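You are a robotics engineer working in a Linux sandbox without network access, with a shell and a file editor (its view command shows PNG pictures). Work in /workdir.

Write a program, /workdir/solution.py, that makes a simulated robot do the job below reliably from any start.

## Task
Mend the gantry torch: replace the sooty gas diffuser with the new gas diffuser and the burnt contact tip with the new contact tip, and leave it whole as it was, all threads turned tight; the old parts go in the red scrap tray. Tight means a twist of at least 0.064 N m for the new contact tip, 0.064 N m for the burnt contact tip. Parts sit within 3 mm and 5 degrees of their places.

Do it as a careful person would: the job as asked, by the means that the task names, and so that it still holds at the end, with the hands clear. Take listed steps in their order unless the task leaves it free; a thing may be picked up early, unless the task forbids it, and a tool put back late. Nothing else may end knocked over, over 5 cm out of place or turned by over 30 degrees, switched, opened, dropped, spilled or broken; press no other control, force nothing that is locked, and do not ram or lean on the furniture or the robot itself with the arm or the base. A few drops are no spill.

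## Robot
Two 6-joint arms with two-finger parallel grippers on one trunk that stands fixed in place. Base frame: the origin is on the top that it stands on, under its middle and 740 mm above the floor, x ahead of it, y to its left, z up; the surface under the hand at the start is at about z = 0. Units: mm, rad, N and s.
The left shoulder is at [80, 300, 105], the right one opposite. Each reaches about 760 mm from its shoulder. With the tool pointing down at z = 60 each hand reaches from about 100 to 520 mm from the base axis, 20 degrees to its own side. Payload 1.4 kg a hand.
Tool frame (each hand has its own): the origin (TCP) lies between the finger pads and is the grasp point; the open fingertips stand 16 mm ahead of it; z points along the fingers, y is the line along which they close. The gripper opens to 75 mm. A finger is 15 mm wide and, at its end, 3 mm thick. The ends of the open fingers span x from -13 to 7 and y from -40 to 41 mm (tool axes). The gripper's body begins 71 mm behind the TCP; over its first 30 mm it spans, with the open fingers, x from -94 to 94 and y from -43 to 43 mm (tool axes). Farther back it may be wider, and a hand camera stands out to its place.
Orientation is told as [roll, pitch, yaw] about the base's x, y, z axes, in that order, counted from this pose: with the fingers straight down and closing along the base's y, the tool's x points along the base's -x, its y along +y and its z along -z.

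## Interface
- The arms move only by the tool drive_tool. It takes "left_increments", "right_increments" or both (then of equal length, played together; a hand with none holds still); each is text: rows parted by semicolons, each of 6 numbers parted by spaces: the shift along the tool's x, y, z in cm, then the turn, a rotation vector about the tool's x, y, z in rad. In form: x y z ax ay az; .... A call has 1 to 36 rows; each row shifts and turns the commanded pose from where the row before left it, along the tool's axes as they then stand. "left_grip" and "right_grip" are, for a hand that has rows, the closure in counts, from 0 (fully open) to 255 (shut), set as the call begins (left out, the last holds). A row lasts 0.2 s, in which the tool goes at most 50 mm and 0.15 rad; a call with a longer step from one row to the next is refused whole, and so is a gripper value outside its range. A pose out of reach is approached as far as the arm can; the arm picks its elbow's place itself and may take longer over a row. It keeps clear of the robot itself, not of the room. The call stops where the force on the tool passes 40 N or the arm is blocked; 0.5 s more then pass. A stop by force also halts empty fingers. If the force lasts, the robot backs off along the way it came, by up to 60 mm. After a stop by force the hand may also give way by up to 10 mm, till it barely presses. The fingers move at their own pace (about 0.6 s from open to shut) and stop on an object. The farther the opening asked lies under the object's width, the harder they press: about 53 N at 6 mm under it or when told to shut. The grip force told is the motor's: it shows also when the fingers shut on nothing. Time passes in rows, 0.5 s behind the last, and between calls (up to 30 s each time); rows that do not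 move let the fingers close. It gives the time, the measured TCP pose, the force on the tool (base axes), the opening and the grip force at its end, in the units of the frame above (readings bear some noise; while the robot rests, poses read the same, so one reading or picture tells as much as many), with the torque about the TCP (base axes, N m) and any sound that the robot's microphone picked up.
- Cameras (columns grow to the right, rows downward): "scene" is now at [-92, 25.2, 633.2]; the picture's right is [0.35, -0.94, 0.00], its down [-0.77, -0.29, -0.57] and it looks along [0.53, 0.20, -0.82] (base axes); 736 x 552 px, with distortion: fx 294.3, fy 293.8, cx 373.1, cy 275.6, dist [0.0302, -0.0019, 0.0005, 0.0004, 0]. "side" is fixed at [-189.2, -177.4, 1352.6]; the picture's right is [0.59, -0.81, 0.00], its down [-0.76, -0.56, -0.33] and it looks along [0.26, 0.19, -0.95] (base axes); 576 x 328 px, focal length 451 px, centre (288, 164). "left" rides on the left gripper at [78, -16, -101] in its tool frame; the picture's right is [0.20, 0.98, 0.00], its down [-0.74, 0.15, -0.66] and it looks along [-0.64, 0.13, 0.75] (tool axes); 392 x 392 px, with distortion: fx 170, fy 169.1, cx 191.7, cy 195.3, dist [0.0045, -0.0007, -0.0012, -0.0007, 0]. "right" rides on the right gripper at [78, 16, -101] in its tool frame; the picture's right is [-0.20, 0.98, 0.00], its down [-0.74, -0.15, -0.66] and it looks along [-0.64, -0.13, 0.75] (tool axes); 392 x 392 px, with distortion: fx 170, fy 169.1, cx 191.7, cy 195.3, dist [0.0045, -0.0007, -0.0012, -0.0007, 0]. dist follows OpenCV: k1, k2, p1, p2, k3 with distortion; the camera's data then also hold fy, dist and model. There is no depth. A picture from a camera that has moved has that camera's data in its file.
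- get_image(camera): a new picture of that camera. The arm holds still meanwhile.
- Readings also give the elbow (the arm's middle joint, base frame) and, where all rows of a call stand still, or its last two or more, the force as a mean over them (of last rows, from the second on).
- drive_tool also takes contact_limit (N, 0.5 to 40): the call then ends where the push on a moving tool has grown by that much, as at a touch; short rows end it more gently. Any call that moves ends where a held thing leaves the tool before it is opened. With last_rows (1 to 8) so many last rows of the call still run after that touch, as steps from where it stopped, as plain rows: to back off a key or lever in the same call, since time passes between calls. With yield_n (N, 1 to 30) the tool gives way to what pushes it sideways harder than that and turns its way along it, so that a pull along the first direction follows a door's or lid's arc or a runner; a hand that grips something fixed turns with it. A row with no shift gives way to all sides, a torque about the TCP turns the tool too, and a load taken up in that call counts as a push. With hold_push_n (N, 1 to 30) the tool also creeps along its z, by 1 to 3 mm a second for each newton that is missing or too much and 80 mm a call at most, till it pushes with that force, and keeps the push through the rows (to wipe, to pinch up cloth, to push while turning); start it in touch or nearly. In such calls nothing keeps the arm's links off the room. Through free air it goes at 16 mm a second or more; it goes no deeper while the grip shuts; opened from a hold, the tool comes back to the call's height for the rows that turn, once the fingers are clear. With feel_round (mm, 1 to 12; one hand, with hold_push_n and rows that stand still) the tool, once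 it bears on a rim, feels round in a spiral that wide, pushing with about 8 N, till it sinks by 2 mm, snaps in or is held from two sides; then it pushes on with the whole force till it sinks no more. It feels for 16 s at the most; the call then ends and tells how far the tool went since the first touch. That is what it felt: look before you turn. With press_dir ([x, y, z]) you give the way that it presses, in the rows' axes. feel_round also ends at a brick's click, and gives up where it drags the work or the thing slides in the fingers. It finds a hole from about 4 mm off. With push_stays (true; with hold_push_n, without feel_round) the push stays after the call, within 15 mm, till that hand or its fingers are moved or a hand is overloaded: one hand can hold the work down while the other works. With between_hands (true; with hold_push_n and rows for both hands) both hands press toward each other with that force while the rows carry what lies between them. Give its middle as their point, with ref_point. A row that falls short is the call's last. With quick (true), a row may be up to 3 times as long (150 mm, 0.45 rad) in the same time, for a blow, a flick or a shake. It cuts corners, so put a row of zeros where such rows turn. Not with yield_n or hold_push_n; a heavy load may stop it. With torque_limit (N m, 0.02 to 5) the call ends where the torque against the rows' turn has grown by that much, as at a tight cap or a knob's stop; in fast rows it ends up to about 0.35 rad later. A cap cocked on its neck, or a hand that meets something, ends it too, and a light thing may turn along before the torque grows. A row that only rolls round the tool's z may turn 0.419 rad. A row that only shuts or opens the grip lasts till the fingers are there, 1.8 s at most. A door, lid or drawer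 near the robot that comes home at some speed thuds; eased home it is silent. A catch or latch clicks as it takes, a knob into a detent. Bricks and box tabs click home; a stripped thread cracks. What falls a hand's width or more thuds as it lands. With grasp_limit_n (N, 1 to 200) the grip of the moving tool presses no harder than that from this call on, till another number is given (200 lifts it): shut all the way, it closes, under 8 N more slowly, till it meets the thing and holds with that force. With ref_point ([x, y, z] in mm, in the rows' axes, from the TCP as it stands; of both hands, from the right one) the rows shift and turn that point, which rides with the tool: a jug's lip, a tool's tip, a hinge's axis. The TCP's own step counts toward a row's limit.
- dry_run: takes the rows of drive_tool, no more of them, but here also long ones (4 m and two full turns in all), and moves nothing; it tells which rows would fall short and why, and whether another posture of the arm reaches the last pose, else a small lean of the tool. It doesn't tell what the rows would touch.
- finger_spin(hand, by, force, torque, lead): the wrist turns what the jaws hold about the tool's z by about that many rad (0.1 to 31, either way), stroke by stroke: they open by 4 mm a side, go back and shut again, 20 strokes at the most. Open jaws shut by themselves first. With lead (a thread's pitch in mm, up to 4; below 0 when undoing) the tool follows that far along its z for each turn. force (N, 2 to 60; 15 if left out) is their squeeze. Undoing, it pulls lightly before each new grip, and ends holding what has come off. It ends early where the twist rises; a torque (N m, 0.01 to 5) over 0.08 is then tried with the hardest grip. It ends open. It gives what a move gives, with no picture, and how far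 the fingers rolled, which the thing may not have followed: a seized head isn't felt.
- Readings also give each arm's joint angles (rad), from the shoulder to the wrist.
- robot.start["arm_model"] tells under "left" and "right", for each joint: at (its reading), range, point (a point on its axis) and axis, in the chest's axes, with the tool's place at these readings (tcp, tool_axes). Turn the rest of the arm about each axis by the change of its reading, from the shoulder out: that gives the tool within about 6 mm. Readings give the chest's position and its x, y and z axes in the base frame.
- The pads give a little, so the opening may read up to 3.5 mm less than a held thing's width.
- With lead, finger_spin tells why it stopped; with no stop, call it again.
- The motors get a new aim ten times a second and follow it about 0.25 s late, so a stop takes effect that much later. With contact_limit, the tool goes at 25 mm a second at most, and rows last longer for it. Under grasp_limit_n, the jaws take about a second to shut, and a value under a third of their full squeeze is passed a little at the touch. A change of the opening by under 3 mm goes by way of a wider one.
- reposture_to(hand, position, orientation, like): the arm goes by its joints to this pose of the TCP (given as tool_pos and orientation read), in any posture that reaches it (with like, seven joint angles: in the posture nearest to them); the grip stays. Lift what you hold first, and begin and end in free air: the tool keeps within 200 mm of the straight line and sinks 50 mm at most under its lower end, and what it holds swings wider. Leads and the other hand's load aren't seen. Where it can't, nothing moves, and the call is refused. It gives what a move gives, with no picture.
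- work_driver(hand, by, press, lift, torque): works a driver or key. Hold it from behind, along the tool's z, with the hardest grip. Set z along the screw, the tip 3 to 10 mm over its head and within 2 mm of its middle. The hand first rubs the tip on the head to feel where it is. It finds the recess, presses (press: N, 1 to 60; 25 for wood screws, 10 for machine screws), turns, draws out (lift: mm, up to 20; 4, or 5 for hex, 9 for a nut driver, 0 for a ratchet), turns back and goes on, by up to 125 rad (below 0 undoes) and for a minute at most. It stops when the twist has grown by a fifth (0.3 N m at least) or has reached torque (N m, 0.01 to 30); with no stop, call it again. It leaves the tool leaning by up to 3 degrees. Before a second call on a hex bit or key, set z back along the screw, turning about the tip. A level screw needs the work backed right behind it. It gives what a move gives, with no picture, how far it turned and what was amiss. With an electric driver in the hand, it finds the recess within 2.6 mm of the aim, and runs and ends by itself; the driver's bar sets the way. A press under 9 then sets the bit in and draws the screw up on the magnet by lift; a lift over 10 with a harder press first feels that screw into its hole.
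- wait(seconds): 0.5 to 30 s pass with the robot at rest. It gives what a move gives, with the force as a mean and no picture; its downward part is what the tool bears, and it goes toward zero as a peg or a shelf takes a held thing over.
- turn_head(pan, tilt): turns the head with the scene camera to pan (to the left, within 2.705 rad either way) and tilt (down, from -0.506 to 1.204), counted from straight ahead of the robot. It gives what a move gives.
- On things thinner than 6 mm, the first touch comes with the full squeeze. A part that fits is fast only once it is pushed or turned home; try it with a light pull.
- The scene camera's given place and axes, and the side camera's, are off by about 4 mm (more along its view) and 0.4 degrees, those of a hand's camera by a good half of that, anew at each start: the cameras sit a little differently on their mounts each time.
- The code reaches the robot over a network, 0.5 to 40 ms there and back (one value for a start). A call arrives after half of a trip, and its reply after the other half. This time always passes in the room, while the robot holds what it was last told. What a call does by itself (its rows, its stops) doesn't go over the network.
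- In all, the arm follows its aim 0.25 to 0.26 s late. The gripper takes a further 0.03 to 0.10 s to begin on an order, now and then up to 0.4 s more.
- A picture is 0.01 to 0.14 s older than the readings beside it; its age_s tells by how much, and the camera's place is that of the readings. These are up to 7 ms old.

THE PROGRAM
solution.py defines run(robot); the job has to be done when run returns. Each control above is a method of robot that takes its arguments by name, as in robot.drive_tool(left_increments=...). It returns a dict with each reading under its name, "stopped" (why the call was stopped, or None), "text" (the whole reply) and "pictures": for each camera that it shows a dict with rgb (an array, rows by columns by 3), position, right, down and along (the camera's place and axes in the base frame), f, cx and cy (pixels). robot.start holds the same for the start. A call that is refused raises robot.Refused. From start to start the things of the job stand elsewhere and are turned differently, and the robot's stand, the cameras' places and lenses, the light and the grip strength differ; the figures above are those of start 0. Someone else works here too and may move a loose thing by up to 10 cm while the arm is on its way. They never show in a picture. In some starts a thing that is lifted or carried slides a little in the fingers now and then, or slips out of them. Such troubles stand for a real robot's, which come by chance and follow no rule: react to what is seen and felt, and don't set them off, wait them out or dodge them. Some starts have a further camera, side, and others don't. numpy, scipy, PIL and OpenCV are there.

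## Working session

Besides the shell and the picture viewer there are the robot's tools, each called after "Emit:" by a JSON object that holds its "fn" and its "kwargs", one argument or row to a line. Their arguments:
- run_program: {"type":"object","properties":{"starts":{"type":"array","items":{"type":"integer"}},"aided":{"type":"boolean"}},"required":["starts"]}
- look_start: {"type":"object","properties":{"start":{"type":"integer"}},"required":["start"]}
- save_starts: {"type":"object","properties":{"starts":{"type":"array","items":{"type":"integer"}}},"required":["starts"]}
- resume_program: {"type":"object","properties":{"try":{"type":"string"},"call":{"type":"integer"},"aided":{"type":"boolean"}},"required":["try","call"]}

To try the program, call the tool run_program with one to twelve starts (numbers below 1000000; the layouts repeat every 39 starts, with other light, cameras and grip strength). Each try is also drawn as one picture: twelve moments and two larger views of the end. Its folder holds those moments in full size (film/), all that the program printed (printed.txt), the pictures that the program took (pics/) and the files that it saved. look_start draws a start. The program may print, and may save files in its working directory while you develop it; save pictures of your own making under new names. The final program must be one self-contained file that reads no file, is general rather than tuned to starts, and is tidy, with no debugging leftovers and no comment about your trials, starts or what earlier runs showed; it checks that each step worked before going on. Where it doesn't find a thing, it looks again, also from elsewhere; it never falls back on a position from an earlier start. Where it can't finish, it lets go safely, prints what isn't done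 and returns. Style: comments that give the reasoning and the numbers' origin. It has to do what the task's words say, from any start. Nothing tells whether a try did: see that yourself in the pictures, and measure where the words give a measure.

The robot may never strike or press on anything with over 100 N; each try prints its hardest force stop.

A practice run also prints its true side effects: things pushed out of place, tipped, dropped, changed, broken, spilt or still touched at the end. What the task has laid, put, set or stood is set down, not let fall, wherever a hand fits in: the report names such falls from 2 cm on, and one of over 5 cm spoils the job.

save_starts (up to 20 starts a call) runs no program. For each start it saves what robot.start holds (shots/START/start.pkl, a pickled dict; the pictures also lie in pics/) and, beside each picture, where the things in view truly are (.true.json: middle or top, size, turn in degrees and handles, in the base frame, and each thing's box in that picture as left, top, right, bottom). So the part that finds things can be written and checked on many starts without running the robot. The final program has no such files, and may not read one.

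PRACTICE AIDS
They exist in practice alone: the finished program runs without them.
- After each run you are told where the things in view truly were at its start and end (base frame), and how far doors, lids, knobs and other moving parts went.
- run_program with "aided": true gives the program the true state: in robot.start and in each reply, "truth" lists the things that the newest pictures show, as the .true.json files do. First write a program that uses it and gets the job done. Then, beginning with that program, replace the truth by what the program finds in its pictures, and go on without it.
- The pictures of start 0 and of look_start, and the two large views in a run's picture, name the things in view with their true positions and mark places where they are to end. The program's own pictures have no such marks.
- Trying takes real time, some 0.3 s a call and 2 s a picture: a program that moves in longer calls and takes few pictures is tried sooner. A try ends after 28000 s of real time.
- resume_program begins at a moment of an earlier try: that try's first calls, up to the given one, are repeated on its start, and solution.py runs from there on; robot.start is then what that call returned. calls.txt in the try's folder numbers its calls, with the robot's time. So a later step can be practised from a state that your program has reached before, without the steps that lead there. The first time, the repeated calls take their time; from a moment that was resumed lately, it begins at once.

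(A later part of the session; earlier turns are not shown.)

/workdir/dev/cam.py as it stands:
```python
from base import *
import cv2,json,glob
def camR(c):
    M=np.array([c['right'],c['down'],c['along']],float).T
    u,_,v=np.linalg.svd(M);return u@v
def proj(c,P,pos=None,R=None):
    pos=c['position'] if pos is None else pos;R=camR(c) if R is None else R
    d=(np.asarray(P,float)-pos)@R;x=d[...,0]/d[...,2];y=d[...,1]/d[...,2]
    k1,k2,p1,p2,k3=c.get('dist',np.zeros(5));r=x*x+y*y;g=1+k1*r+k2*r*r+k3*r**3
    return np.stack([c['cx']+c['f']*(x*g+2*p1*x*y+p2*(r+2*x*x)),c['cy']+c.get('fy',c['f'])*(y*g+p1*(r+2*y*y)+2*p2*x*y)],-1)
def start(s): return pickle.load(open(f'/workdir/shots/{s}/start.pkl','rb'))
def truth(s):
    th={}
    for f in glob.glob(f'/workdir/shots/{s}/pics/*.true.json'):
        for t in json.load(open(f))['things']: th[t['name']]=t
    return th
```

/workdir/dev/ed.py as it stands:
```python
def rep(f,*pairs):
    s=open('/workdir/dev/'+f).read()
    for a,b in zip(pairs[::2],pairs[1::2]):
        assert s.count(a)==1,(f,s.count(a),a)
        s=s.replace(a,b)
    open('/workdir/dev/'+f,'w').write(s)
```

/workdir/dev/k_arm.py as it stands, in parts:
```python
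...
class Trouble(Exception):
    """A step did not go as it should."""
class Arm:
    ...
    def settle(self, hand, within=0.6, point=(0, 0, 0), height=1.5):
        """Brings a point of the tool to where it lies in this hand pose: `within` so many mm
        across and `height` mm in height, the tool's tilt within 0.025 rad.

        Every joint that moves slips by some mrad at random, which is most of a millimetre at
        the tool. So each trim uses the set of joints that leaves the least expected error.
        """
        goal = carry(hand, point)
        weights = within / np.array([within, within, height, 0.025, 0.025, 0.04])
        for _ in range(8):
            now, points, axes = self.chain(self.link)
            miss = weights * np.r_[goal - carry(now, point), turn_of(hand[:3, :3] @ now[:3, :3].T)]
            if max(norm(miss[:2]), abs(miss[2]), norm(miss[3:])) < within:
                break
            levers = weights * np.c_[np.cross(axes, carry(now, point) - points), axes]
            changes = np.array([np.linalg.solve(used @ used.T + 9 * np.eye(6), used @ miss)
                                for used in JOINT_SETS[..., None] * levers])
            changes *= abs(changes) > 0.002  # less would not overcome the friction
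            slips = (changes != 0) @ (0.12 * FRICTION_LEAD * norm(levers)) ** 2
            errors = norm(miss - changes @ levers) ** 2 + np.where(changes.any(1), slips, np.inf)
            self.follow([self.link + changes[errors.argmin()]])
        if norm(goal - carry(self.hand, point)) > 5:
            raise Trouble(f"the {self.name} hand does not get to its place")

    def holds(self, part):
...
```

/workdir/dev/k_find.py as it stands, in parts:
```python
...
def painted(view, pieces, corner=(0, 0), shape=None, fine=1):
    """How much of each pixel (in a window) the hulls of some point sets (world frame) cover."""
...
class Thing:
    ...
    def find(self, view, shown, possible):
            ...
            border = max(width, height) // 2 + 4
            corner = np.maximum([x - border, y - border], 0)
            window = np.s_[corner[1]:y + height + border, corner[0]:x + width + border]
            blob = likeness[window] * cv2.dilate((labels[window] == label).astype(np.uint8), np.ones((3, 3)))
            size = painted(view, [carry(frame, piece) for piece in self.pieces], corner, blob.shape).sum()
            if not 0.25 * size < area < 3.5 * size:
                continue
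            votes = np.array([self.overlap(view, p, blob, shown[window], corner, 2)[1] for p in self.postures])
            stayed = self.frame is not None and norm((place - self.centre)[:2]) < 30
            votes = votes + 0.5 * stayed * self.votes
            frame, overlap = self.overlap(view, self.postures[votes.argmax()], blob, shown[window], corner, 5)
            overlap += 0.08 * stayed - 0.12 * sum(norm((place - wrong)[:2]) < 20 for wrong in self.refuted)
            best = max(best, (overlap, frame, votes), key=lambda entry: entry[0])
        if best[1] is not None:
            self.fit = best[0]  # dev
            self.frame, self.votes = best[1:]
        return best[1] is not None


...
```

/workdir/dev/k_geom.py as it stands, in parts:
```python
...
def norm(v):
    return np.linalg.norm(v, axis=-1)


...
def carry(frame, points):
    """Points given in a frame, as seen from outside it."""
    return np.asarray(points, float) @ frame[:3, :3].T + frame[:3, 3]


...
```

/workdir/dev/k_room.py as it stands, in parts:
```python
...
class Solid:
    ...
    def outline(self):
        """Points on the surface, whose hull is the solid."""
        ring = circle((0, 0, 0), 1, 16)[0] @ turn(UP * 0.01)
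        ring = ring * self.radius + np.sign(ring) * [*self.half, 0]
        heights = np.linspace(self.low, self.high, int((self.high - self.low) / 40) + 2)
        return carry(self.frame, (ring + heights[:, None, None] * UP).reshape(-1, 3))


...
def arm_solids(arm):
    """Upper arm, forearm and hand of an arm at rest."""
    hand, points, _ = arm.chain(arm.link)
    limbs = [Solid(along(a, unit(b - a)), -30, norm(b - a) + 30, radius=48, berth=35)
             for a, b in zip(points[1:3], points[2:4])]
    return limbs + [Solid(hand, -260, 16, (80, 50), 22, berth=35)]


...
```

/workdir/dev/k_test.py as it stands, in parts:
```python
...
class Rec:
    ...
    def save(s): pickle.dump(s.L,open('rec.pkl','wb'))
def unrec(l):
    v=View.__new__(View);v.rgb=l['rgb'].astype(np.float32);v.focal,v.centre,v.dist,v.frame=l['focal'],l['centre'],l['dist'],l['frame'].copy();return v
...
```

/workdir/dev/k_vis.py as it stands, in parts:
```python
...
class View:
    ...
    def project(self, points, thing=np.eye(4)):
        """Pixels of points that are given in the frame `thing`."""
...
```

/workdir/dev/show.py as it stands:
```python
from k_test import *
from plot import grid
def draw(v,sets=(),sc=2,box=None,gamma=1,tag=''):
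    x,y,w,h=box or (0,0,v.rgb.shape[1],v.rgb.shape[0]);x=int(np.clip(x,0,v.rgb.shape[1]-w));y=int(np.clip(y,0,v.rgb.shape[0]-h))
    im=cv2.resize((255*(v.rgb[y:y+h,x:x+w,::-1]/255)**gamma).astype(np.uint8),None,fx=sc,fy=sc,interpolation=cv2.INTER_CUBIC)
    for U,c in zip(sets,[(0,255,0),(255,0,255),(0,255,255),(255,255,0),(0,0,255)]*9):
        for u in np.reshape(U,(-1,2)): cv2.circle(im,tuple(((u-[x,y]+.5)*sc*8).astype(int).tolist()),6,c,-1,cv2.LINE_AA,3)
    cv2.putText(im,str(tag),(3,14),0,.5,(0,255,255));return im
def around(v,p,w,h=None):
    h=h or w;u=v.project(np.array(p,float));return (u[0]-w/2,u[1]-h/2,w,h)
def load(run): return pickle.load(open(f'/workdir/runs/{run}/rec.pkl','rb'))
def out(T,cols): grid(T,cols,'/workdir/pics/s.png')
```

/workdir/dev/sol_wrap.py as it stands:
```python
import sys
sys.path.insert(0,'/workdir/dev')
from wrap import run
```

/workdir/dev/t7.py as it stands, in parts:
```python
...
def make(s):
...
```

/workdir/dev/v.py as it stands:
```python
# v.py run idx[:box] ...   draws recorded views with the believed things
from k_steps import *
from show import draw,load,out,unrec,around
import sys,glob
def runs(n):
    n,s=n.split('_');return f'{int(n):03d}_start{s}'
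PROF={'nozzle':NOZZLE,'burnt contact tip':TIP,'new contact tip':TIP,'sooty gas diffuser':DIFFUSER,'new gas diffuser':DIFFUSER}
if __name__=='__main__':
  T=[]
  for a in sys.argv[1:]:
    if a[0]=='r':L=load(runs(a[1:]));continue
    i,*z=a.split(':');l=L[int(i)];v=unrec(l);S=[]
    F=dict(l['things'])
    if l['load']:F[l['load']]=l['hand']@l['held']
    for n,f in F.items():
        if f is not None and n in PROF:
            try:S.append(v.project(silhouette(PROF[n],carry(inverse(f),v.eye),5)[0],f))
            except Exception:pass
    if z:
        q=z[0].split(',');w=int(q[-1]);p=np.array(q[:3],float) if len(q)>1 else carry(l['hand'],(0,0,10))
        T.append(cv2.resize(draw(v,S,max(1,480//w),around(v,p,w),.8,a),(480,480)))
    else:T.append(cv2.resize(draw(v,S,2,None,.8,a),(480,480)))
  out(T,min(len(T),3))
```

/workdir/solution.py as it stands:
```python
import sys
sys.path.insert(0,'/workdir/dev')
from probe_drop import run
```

```bash
cd /workdir/runs; grep -h -E "rest_lead|leant" 040_*/log.txt; grep -n -E "burnt|sooty|bring|let_go|check_scrapped|TROUBLE|=====" 040_start45/log.txt | cut -c1-220 | head -70
```

```text
 444  901 rest_lead right [-12.6  -5.4 -10.6  -3.8  -2.9  -2.6] [ 2.7  7.7  3.4  5.1  6.  10.9]
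 444  901 rest_lead left [ -6.2  -3.  -14.   -2.2  -3.7  -5.1] [4.7 5.  3.4 6.9 4.4 4.3]
 869 2189 rest_lead right [ -2.8  -7.9  -4.5 -52.7  -9.4 -18.7] [27.6 16.6 58.6  0.9  3.   3.6]
 869 2189 rest_lead left [ -7.7  -8.8 -16.6  -7.   -1.6  -5.6] [3.3 9.9 3.9 9.4 5.3 7.8]
 726 1516 rest_lead right [-17.8  -9.3 -16.1 -11.4  -4.4  -2.1] [ 2.9  4.8  4.5  9.8 15.4 12.4]
 726 1516 rest_lead left [ -4.6   1.5 -14.2  -5.4  -2.6  -3.9] [ 2.8 11.1 -2.2  3.5  2.1  5.1]
 558 1234 rest_lead right [-16.3  -6.4 -11.  -16.7  -4.6  -4.1] [ 6.9 12.1  6.   4.9  3.3 14. ]
 558 1234 rest_lead left [ -4.  -10.9  -6.1 -25.    0.2  -4.1] [-0.1  6.3  1.7  3.6  6.5  3.2]
 498 1090 rest_lead right [ -0.5 -13.6  -7.8 -22.8  -2.5  -5. ] [ 1.9  3.9  2.3  3.  11.4  0.8]
 498 1090 rest_lead left [-12.4  -4.6 -12.7 -12.   -2.9  -2.6] [ 1.8 15.2  5.1  2.6  3.5  6.7]
 542 1175 rest_lead right [ -6.6 -10.1  -8.4  -2.9  -1.6  -2.7] [1.2 6.  6.3 5.3 5.  6.3]
 542 1175 rest_lead left [ -1.7  -6.4 -17.1 -39.   -6.8 -10.5] [15.5 11.4 -0.   5.5  2.2  2.4]
 607 1585 rest_lead right [ -4.7  -9.3  -5.  -10.   -1.    0.7] [-0.1  3.6  1.8  1.1  3.2  4.9]
 607 1585 rest_lead left [-16.4  -8.  -16.4 -34.3 -23.2  -7.9] [ 4.2 34.3 26.9 19.1  4.6 19.2]
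 627 1400 rest_lead right [-25.6  -5.4 -11.8  -8.2  -1.2  -1.9] [ 7.2 15.4 -0.  10.2  4.8 28. ]
 627 1400 rest_lead left [ -5.6  -7.4 -14.1 -41.9  -2.8  -3. ] [2.7 8.7 3.6 2.4 2.4 5.6]
1:   0    0 prepare ========
13:  30   70 take_nozzle_off ========
26:  45  104 bring r [ 132.8 -143.3  129. ] h29 l0.26 o27.6 goal [ 144.5 -140.5    0. ]
27:  47  110 let_go r [ 139.1 -140.6   59.5] h30 l0.26 o27.6 foot [ 140.9 -139.3    2.2] F[ 2.6 -0.6  6.2]
35:  53  119 scrap ======== burnt contact tip
42:  57  132 approach burnt contact tip cost7 op28 arc9 r [ -3.9   3.7 169.9] h-29 l0.28 o27.7
81: 160  375 bring r [ -9.2 268.9 109.9] h59 l0.29 o10.7 goal [ -8.5 272.    4. ]
83: 162  381 let_go r [-10.  268.5  30.5] h59 l0.27 o10.7 foot [ -8.3 271.2   4.3] F[1.1 3.6 2.3]
85: 166  386 check_scrapped 0.79
86: 166  386 scrap ======== sooty gas diffuser
92: 170  398 sees burnt contact tip [ -87.2 -368.2    5.5] lying110 fit0.65 err [ -77.2 -640.2  -21.5]
94: 173  409 approach sooty gas diffuser cost12 op38 arc0 r [ -5.2   1.3 146. ] h30 l0.27 o37.9
100: 181  423 bring r [ -9.  268.8 103.3] h59 l0.29 o19.3 goal [ -8.  271.9   4. ]
102: 183  429 let_go r [ -8.2 271.8  25.8] h59 l0.29 o19.3 foot [ -6.6 274.3   6.3] F[-0.5 -0.9 -0.8]
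104: 187  434 check_scrapped 0.98
105: 187  434 fit_diffuser ========
111: 191  446 sees burnt contact tip [ -85.  -368.7    5.5] lying110 fit0.73 err [ -77.  -642.7  -21.5]
112: 191  446 sees sooty gas diffuser [ -6.8 276.1  14. ] up fit0.76 err [1.2 1.1 0. ]
124: 210  483 bring r [ -3.5  -3.  146. ] h29 l0.26 o19.3 goal [ 0.  0. 79.]
129: 219  497 let_go r [-1.6 -1.4 99.3] h30 l0.27 o19.3 foot [ 0.7 -0.6 79.6] F[-0.9 -0.3  3.4]
132: 223  503 fit_tip ========
137: 226  508 sees burnt contact tip [ -85.5 -366.4    5.5] lying110 fit0.70 err [ -77.5 -640.4  -21.5]
138: 226  508 sees sooty gas diffuser [ -6.9 276.1  14. ] up fit0.76 err [1.1 1.1 0. ]
149: 239  530 bring r [ -2.5  -2.  168.8] h44 l0.28 o11.3 goal [ 0.  0. 94.]
153: 250  550 let_go r [ -2.   -0.3 125.1] h0 l0.29 o10.8 foot [ 1.8 -0.5 98.2] F[-1.  -1.4 -9.5]
188: 370  822 fit_nozzle ========
192: 373  830 sees burnt contact tip [ -83.9 -369.2    5.5] lying110 fit0.69 err [ -75.9 -643.2  -21.5]
193: 373  830 sees sooty gas diffuser [ -6.9 276.1  14. ] up fit0.76 err [1.1 1.1 0. ]
204: 387  854 TROUBLE the held thing left the tool
205: 387  854 recover ========
206: 391  861 fit_nozzle ========
211: 392  861 sees burnt contact tip [ -82.2 -370.     5.5] lying110 fit0.69 err [ -74.2 -644.   -21.5]
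212: 392  861 sees sooty gas diffuser [ -6.8 276.   14. ] up fit0.76 err [1.2 1.  0. ]
223: 407  903 bring r [-123.6  122.5   90.6] h120 l0.26 o27.8 goal [-147.6  169.3   13.8]
224: 409  908 let_go r [-120.8  120.2   20.5] h120 l0.27 o27.8 foot [-148.6  168.4   14.2] F[-2.3 -0.6  2.8]
234: 431  962 bring r [ -4.9  -7.8 211.2] h74 l1.18 o27.5 goal [ 0.  0. 65.]
239: 444  983 let_go r [ -1.9  -5.4 130.7] h75 l1.22 o27.5 foot [ 0.9  2.2 76.4] F[-1.8 -0.5 -2. ]
244: 463 1023 let_go r [ -2.4  -1.4 125. ] h29 l0.47 o26.8 foot  F[-4.6 -2.1 13.5]
247: 467 1028 scrap ======== burnt contact tip
250: 470 1034 sees burnt contact tip [ -83.8 -370.1    5.5] lying110 fit0.72 err [ -75.8 -644.1  -21.5]
251: 470 1034 sees sooty gas diffuser [ -6.9 276.   14. ] up fit0.75 err [1.1 1.  0. ]
253: 473 1040 approach burnt contact tip cost9 op29 arc0 r [ -84.8 -369.3   91.7] h-69 l0.47 o28.9
255: 474 1040 sees burnt contact tip NO (true [ -8. 274.  27.])
256: 474 1040 TROUBLE the burnt contact tip is no longer there
257: 474 1040 recover ========
258: 477 1046 scrap ======== burnt contact tip
259: 477 1046 search burnt contact tip
262: 478 1046 sees burnt contact tip NO (true [ -8. 274.  27.])
263: 478 1046 sees sooty gas diffuser [ -6.8 276.1  14. ] up fit0.75 err [1.2 1.1 0. ]
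266: 481 1053 sees burnt contact tip NO (true [ -8. 274.  27.])
268: 484 1059 sees burnt contact tip NO (true [ -8. 274.  27.])
270: 489 1072 sees burnt contact tip NO (true [ -8. 274.  27.])
272: 492 1078 sees burnt contact tip NO (true [ -8. 274.  27.])
274: 497 1089 sees burnt contact tip NO (true [ -8. 274.  27.])
276: 502 1102 sees burnt contact tip NO (true [ -8. 274.  27.])
278: 507 1115 sees burnt contact tip NO (true [ -8. 274.  27.])
280: 512 1125 sees burnt contact tip NO (true [ -8. 274.  27.])
282: 517 1138 sees burnt contact tip NO (true [ -8. 274.  27.])
284: 522 1151 sees burnt contact tip NO (true [ -8. 274.  27.])
286: 527 1159 sees burnt contact tip NO (true [ -8. 274.  27.])
288: 532 1165 sees burnt contact tip NO (true [ -8. 274.  27.])
290: 537 1172 sees burnt contact tip NO (true [ -8. 274.  27.])
292: 542 1178 sees burnt contact tip NO (true [ -8. 274.  27.])
294: 547 1184 sees burnt contact tip NO (true [ -8. 274.  27.])
296: 552 1191 sees burnt contact tip NO (true [ -8. 274.  27.])
297: 554 1194 TROUBLE the burnt contact tip is not to be found
298: 554 1194 recover ========
299: 555 1196 scrap ======== burnt contact tip
300: 555 1196 search burnt contact tip
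303: 556 1196 sees burnt contact tip [ -83.3 -366.5    5.5] lying119 fit0.66 err [ -75.3 -640.5  -21.5]
```

```bash
cd /workdir/dev; grep -n "survey #" ../runs/040_start45/log.txt | head -5; python3 v.py r40_45 16 16:-87,-368,5,70 16:-8,272,20,70
```

```text
6:   8   14 survey #0
18:  33   77 survey #7
34:  53  119 survey #10
41:  54  119 survey #11
93: 170  398 survey #18
```

View /workdir/pics/s.png

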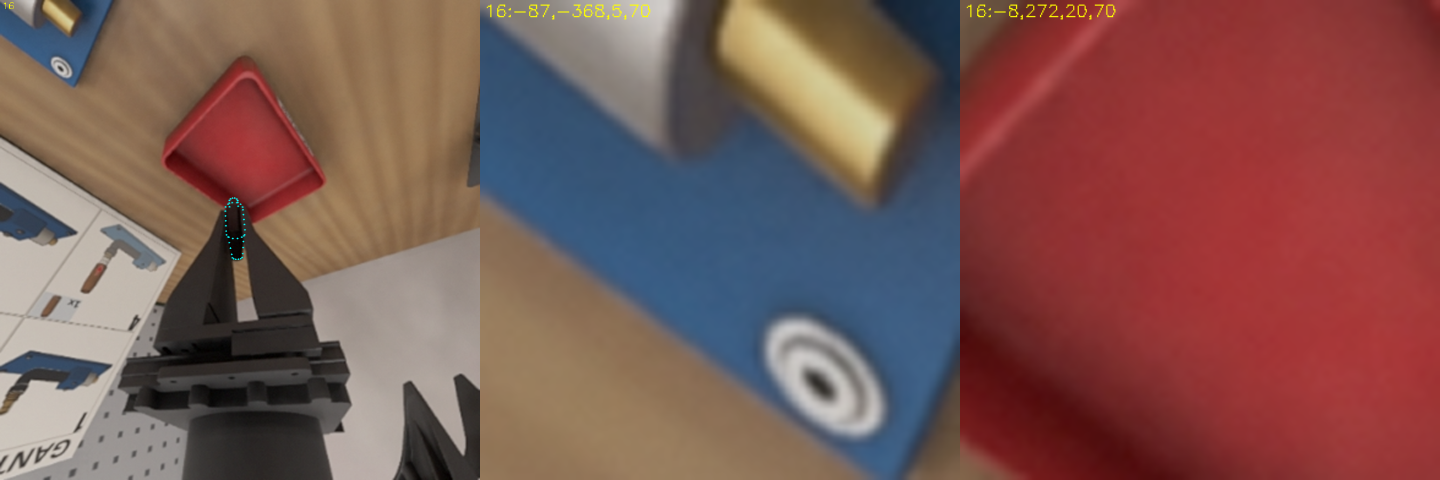

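```bash
cd /workdir/dev; export OMP_NUM_THREADS=1; python3 v.py r40_45 18 18:-87,-368,5,90 18:-8,272,20,70
```

```text
(no output)
```

View /workdir/pics/s.png

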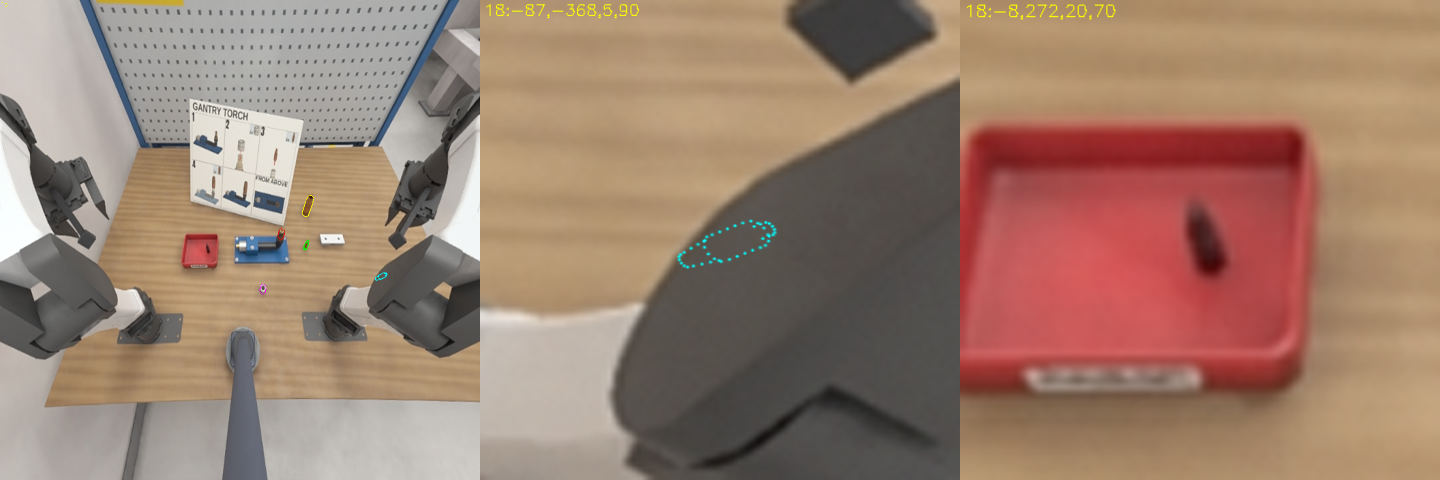

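```bash
cd /workdir/dev; export OMP_NUM_THREADS=1; cat > e.py <<'E'
import ed
ed.rep('k_find.py','''            stayed = self.frame is not None and norm((place - self.centre)[:2]) < 30
            votes = votes + 0.5 * stayed * self.votes
''','''            shift = np.nan if self.frame is None else norm((place - self.centre)[:2])
            stayed, strayed = shift < 30, shift > 140  # someone may move a thing by 100 mm
            votes = votes + 0.5 * stayed * self.votes
''','''            overlap += 0.08 * stayed - 0.12 * sum(norm((place - wrong)[:2]) < 20 for wrong in self.refuted)
''','''            overlap += 0.08 * stayed - 0.15 * strayed
            overlap -= 0.12 * sum(norm((place - wrong)[:2]) < 20 for wrong in self.refuted)
''')
ed.rep('k_arm.py','''        goal = carry(hand, point)
        weights =''','''        goal, leads = carry(hand, point), (self.lead.copy(), self.rest_lead.copy())
        weights =''','''> 5:
            raise Trouble(f"the {self.name} hand does not''','''> 5:
            self.lead, self.rest_lead = leads  # it is held up, so its misses told nothing of friction
            raise Trouble(f"the {self.name} hand does not''')
E
python3 e.py; python3 t10.py burnt 40_45 | head -20; grep -n -E "TROUBLE|new contact" ../runs/040_start51/log.txt | cut -c1-200 | head -40; grep -n -B12 -A3 "new gas diffuser is not in" ../runs/040_start50/log.txt | cut -c1-250;  grep -n -B12 -A14 "nozzle is not home" ../runs/040_start46/log.txt | cut -c1-250
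```

```text
40_45 #21 right NO
40_45 #23 right lying-69 fit0.68 err[-264.8  -29.7  -21.5] votes 0.84/0.82/up0.70
40_45 #28 head lying-100 fit0.63 err[-267.5 -734.2  -21.5] votes 0.75/0.75/up0.59
40_45 #38 head lying-100 fit0.84 err[-267.2 -736.   -21.5] votes 1.10/1.10/up0.88
40_45 #41 head lying-90 fit0.80 err[-265.6 -744.7  -21.5] votes 1.17/1.16/up1.00
40_45 #44 right lying150 fit0.68 err[-324.4  -36.7  -21.5] votes 0.83/0.82/up0.57
40_45 #45 right NO
40_45 #61 left NO
40_45 #62 left NO
40_45 #80 left NO
40_45 #81 left NO
40_45 #89 head lying100 fit0.62 err[-266.8  472.5  -21.5] votes 0.73/0.73/up0.58
40_45 #97 left NO
40_45 #98 left NO
40_45 #106 head lying100 fit0.81 err[-267.4  470.2  -21.5] votes 1.10/1.09/up0.82
40_45 good 2 [0.85 0.9 ]
4:   8   13 sees new contact tip NO (true [ -54. -268.   23.])
13:  30   74 search new contact tip
16:  33   82 sees new contact tip NO (true [ -54. -268.   23.])
20:  36   90 sees new contact tip NO (true [ -54. -268.   23.])
22:  39   96 sees new contact tip NO (true [ -54. -268.   23.])
24:  44  110 sees new contact tip NO (true [ -54. -268.   23.])
26:  47  117 sees new contact tip NO (true [ -54. -268.   23.])
28:  53  135 sees new contact tip NO (true [ -54. -268.   23.])
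30:  58  149 sees new contact tip NO (true [ -54. -268.   23.])
32:  63  162 sees new contact tip NO (true [ -54. -268.   23.])
34:  68  173 sees new contact tip NO (true [ -54. -268.   23.])
36:  73  187 sees new contact tip NO (true [ -54. -268.   23.])
38:  78  200 sees new contact tip NO (true [ -54. -268.   23.])
40:  83  208 sees new contact tip [ -54.1 -268.7   22.5] up fit0.94 err [-0.1 -0.7 -0.5]
42:  86  213 sees new contact tip [ -55.1 -269.5   22.5] up fit1.01 err [-1.1 -1.5 -0.5]
46:  89  217 sees new contact tip NO (true [ -54. -268.   23.])
54: 104  248 TROUBLE the right arm stopped: stopped in row 11 (right hand): the held thing left the tool; the commanded pose is now the measured one
60: 110  258 sees new contact tip [ 59.6 -38.8  22.5] up fit0.77 err [113.6 229.2  -0.5]
70: 130  303 TROUBLE the held thing left the tool
76: 136  313 sees new contact tip NO (true [ -54. -268.   23.])
83: 137  313 sees new contact tip NO (true [ -54. -268.   23.])
130: 249  585 sees new contact tip NO (true [ -54. -268.   23.])
150: 277  647 sees new contact tip NO (true [ -54. -268.   23.])
177: 316  718 sees new contact tip NO (true [ -54. -268.   23.])
182: 319  727 approach new contact tip cost9 op29 arc0 r [ 57.3 -39.5 102.7] h45 l0.28 o29.3
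184: 320  727 sees new contact tip NO (true [ -54. -268.   23.])
185: 320  727 TROUBLE the new contact tip is no longer there
188: 323  734 search new contact tip
191: 324  734 sees new contact tip NO (true [ -54. -268.   23.])
197: 327  743 sees new contact tip NO (true [ -54. -268.   23.])
199: 330  749 sees new contact tip NO (true [ -54. -268.   23.])
201: 335  763 sees new contact tip NO (true [ -54. -268.   23.])
203: 338  770 sees new contact tip NO (true [ -54. -268.   23.])
205: 344  785 sees new contact tip NO (true [ -54. -268.   23.])
207: 349  799 sees new contact tip NO (true [ -54. -268.   23.])
209: 354  812 sees new contact tip NO (true [ -54. -268.   23.])
211: 359  824 sees new contact tip NO (true [ -54. -268.   23.])
213: 364  837 sees new contact tip NO (true [ -54. -268.   23.])
215: 369  850 sees new contact tip NO (true [ -54. -268.   23.])
217: 374  858 sees new contact tip [ -53.1 -268.9   22.5] up fit0.94 err [ 0.9 -0.9 -0.5]
108- 197  457 sees new contact tip [-42.2 -37.5  30.5] up fit0.76 err [-0.2 -0.5 -0.5]
109- 197  457 sees new gas diffuser [-82.2  68.6  10. ] up fit1.03 err [0.8 0.6 0. ]
110- 197  457 sees nozzle [  41.8 -113.6   38. ] up fit0.98 err [-0.2  0.4  0. ]
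111- 197  457 sees burnt contact tip [-10.1 330.9  26.5] up fit0.85 err [ 0.9  0.9 -0.5]
112- 197  457 sees sooty gas diffuser [-10.  271.5  14. ] up fit0.76 err [-1.  -1.5  0. ]
113- 197  457 survey #22
114- 201  474 approach new gas diffuser cost11 op38 arc0 r [-87.5  70.2  97.4] h74 l0.29 o37.5
115- 202  474 sight_torch #23 True r [-87.9  69.9  97.7] h74 l0.29 o37.5 sd0.2
116- 202  474 sees new gas diffuser [-82.8  69.2  10. ] up fit1.03 err [0.2 1.2 0. ]
117- 204  478 sight_torch #24 True r [-85.3  69.2  50.8] h75 l0.30 o37.5 sd0.3
118- 204  478 sees new gas diffuser NO (true [-105.  135.   10.])
119- 213  492 settle [ 1.8 -2.2 -2.9] [ 0.7  0.7 -1.2] [ 0.2 -1.4 -1.4] [1.4 0.6 0.7] [ 0.3 -2.   0.3] [ 1.  -0.9  0.4] [0.8 0.1 0.6] [0.9 0.1 0.5] [0.3 0.2 0.4]
120: 214  496 TROUBLE the new gas diffuser is not in the fingers
121- 214  496 recover ========
122- 220  514 fit_diffuser ========
123- 221  514 sees scrap tray [ -7.7 302.6  16. ] up fit1.01 err [2.3 2.6 0. ]
248- 489 1095 bring l [ -6.2  13.8 208. ] h-59 l1.01 o26.8 goal [ 0.  0. 65.]
249- 491 1097 sight_torch #48 False l [ -5.5  11.9 194.2] h-59 l1.02 o26.8 sd1.8 load err [1.3 0.1 0.9]
250- 499 1109 settle [ 2.5 -5.9  5.1] [ 3.8 -5.1  5.2] [ 1.8 -3.7  3.1] [ 1.2 -2.1  1.8] [ 0.4 -0.9  0.9] [ 0.5 -1.1  1.5] [ 0.5 -1.2  1.6] [ 0.6 -0.8  1.4] [ 0.5 -0.9  1.4]
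251- 507 1123 foot_height [ 0.5  0.9 85.8] F[ 0.5 -1.4 -1.7]
252- 507 1123 foot_height [ 0.5  0.9 85.8] F[ 0.5 -1.4 -1.7]
253- 508 1125 foot_height [ 1.5 -1.4 75.4] F[ 0.5 -1.   1.6]
254- 508 1125 let_go l [ -2.8   5.7 130.4] h-59 l1.05 o26.8 foot [ 1.5 -1.4 75.4] F[ 0.5 -1.   1.6]
255- 516 1146 approach nozzle cost11 op45 arc0 r [ -1.2  -4.9 232.7] h44 l0.43 o45.8
256- 517 1146 sight_torch #49 True r [ -1.9  -4.3 232.5] h44 l0.43 o45.8 sd0.2
257- 525 1162 shut_on r [ -2.8  -2.7 134.6] h45 l0.43 o27.6 F[ 0.1 -0.4  0.4]
258- 533 1185 let_go r [ -0.1  -1.9 127.6] h44 l0.51 o27.5 foot  F[-6.6 -6.2 16.3]
259- 537 1190 sight_torch #50 True r [  2.2  -3.3 186.7] h44 l0.54 o40.5 sd0.2
260: 537 1190 TROUBLE the nozzle is not home
261- 537 1190 recover ========
262- 540 1199 fit_nozzle ========
263- 541 1199 sees scrap tray [ -5.7 300.3  16. ] up fit1.03 err [2.3 1.3 0. ]
264- 541 1199 sees tip rack [  30.2 -220.9    8. ] up fit1.00 err False
265- 541 1199 sees burnt contact tip [ -6.6 271.   26.5] up fit0.68 err [-0.6 -0.  -0.5]
266- 541 1199 sees sooty gas diffuser [ -6.9 332.7  14. ] lying130 fit0.73 err [0.1 0.7 0. ]
267- 541 1199 survey #51
268- 544 1209 approach nozzle cost12 op45 arc0 r [ -1.5  -2.4 227.5] h60 l0.43 o45.3
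269- 545 1209 sight_torch #52 True r [ -1.9  -2.3 227.1] h60 l0.43 o45.3 sd0.2
270- 547 1215 shut_on r [ -1.5  -3.1 129.6] h59 l0.42 o26.7 F[1.6 0.4 0.4]
271- 549 1220    !! drive_tool ['heard: snap'] None
272- 550 1222 let_go r [ -2.2  -3.1 126.8] h59 l0.46 o26.7 foot  F[-1.  -1.3 10.4]
273- 554 1228 sight_torch #53 True r [ -1.8  -3.3 182.9] h59 l0.46 o41.1 sd0.2
274- 554 1228 fit_nozzle [ 0.4 -0.1  0.1 -0.5 -0.7 -0. ] 123
```

```bash
cd /workdir/dev; export OMP_NUM_THREADS=1; cat > t22.py <<'E'
from k_steps import *
from t7 import make
from show import *
from PIL import Image
T=[]
for n,i in (('040_start45',18),('040_start51',0),('040_start47',0),('037_start37',0)):
    j=make(int(n.split('start')[1])%39);l=load(n)[i];v=unrec(l)
    m=painted(v,[s.outline() for a in j.arms for s in arm_solids(a)])
    im=v.rgb.astype(np.uint8).copy();cs=cv2.findContours(np.uint8(m>.5),cv2.RETR_LIST,cv2.CHAIN_APPROX_NONE)[0];cv2.drawContours(im,cs,-1,(0,255,0),1)
    b=carry(j.base,[(x,y,0) for x,y in ((-60,-600),(600,-600),(600,600),(-60,600))])
    for p,q in zip(b,np.roll(b,-1,0)):
        cv2.polylines(im,[v.project(np.linspace(p,q,20)).astype(np.int32)],False,(255,255,0))
    T.append(im)
Image.fromarray(np.vstack([np.hstack(T[:2]),np.hstack(T[2:])])).save('/workdir/pics/s.png')
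E
python3 t22.py
```

```text
(no output)
```

View /workdir/pics/s.png

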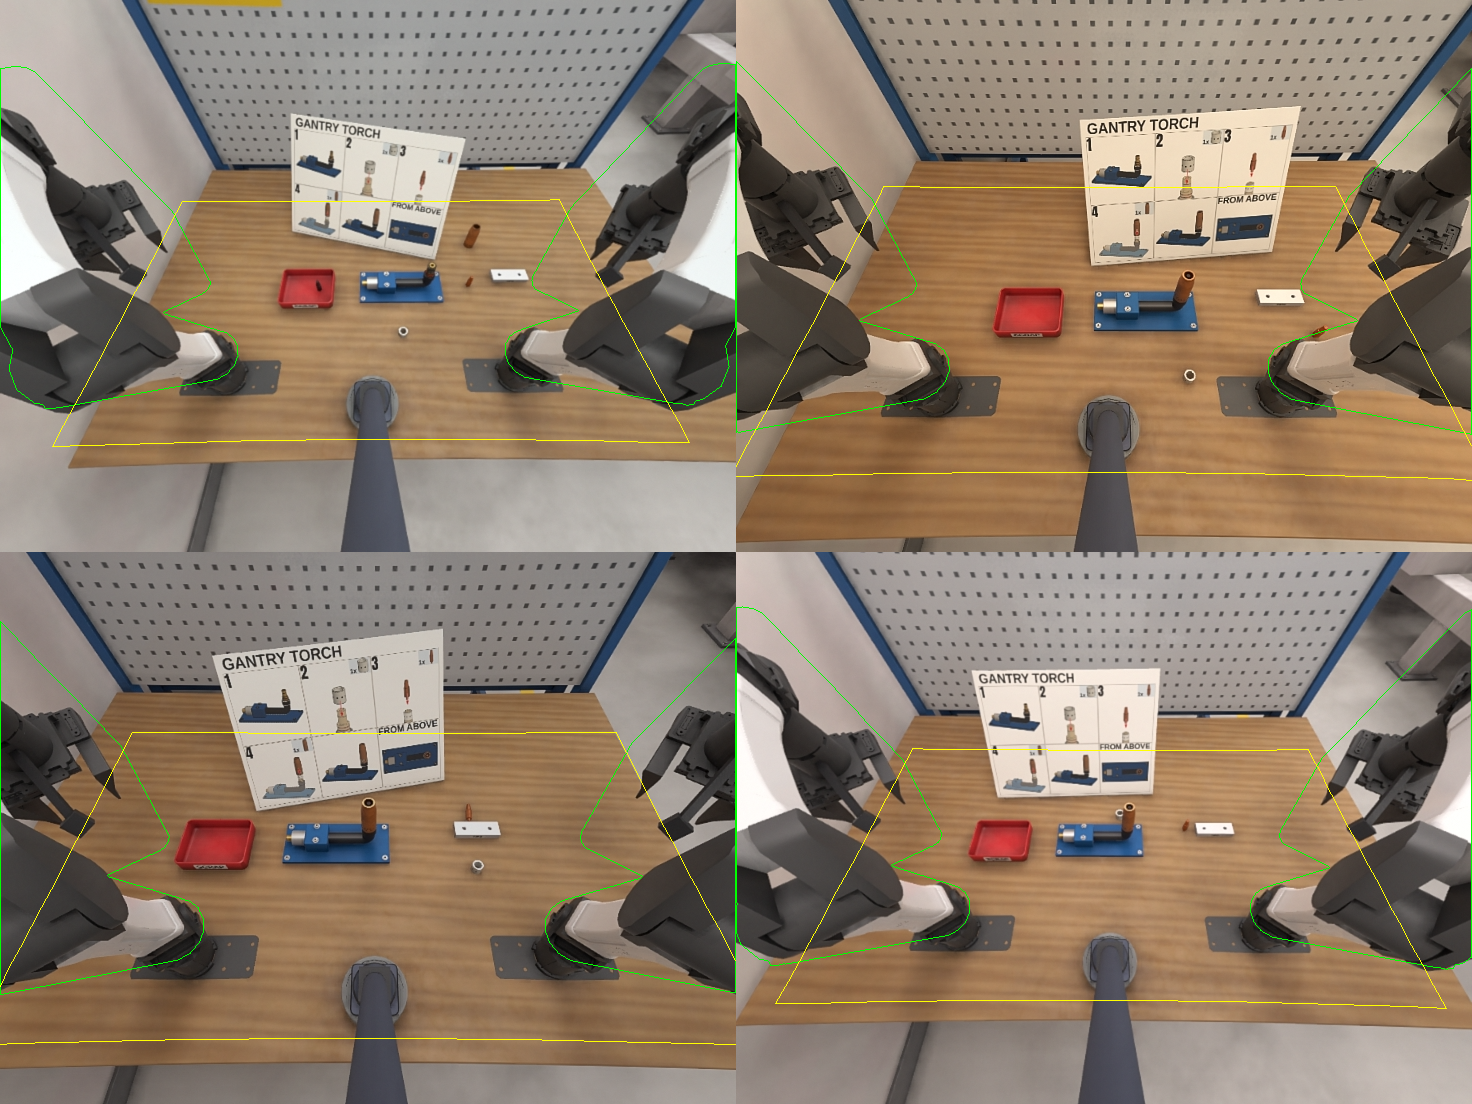

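```bash
cd /workdir/dev; cat > e.py <<'E'
import ed
ed.rep('k_room.py','-30, norm(b - a) + 30, radius=48, berth=35)','-35, norm(b - a) + 35, radius=56, berth=30)')
E
python3 e.py; cp sol_wrap.py ../solution.py; cat sm.py
```

```text
# sm.py run : short summary of each start of a run
import sys,glob,re,pickle,numpy as np
np.set_printoptions(precision=1,suppress=True,linewidth=200)
for r in sys.argv[1:]:
  for d in sorted(glob.glob('/workdir/runs/%03d_start*'%int(r))):
    T=open(d+'/log.txt').read().replace('np.float64','');L=pickle.load(open(d+'/rec.pkl','rb'))
    def sec(a,b):
        m=re.search(a+' ========(.*?)(%s ========|\Z)'%b,T,re.S);return m.group(1) if m else ''
    def tr(s):return len(set(re.findall(r'^ *(\d+) +\d+ foot_height',s,re.M)))
    heard=re.findall(r"heard: ([^']*)'",T)
    t=L[-1]['truth'];nz=t.get('long copper nozzle')
    print(d[-11:],'tries',tr(sec('fit_diffuser','fit_tip')),tr(sec('fit_tip','fit_nozzle')),tr(sec('fit_nozzle','xxx')),heard,re.findall(r'tighten (.*)',T),re.findall(r'fit_nozzle \[(.*)\]',T)[-1:] and re.findall(r'fit_nozzle \[(.*)\]',T)[-1].split()[2],nz and nz[1:],re.findall('TROUBLE (.*)',T),'oor',T.count('oor:'),'dry',T.count('dry:'),'settle',T.count('settle'))
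```

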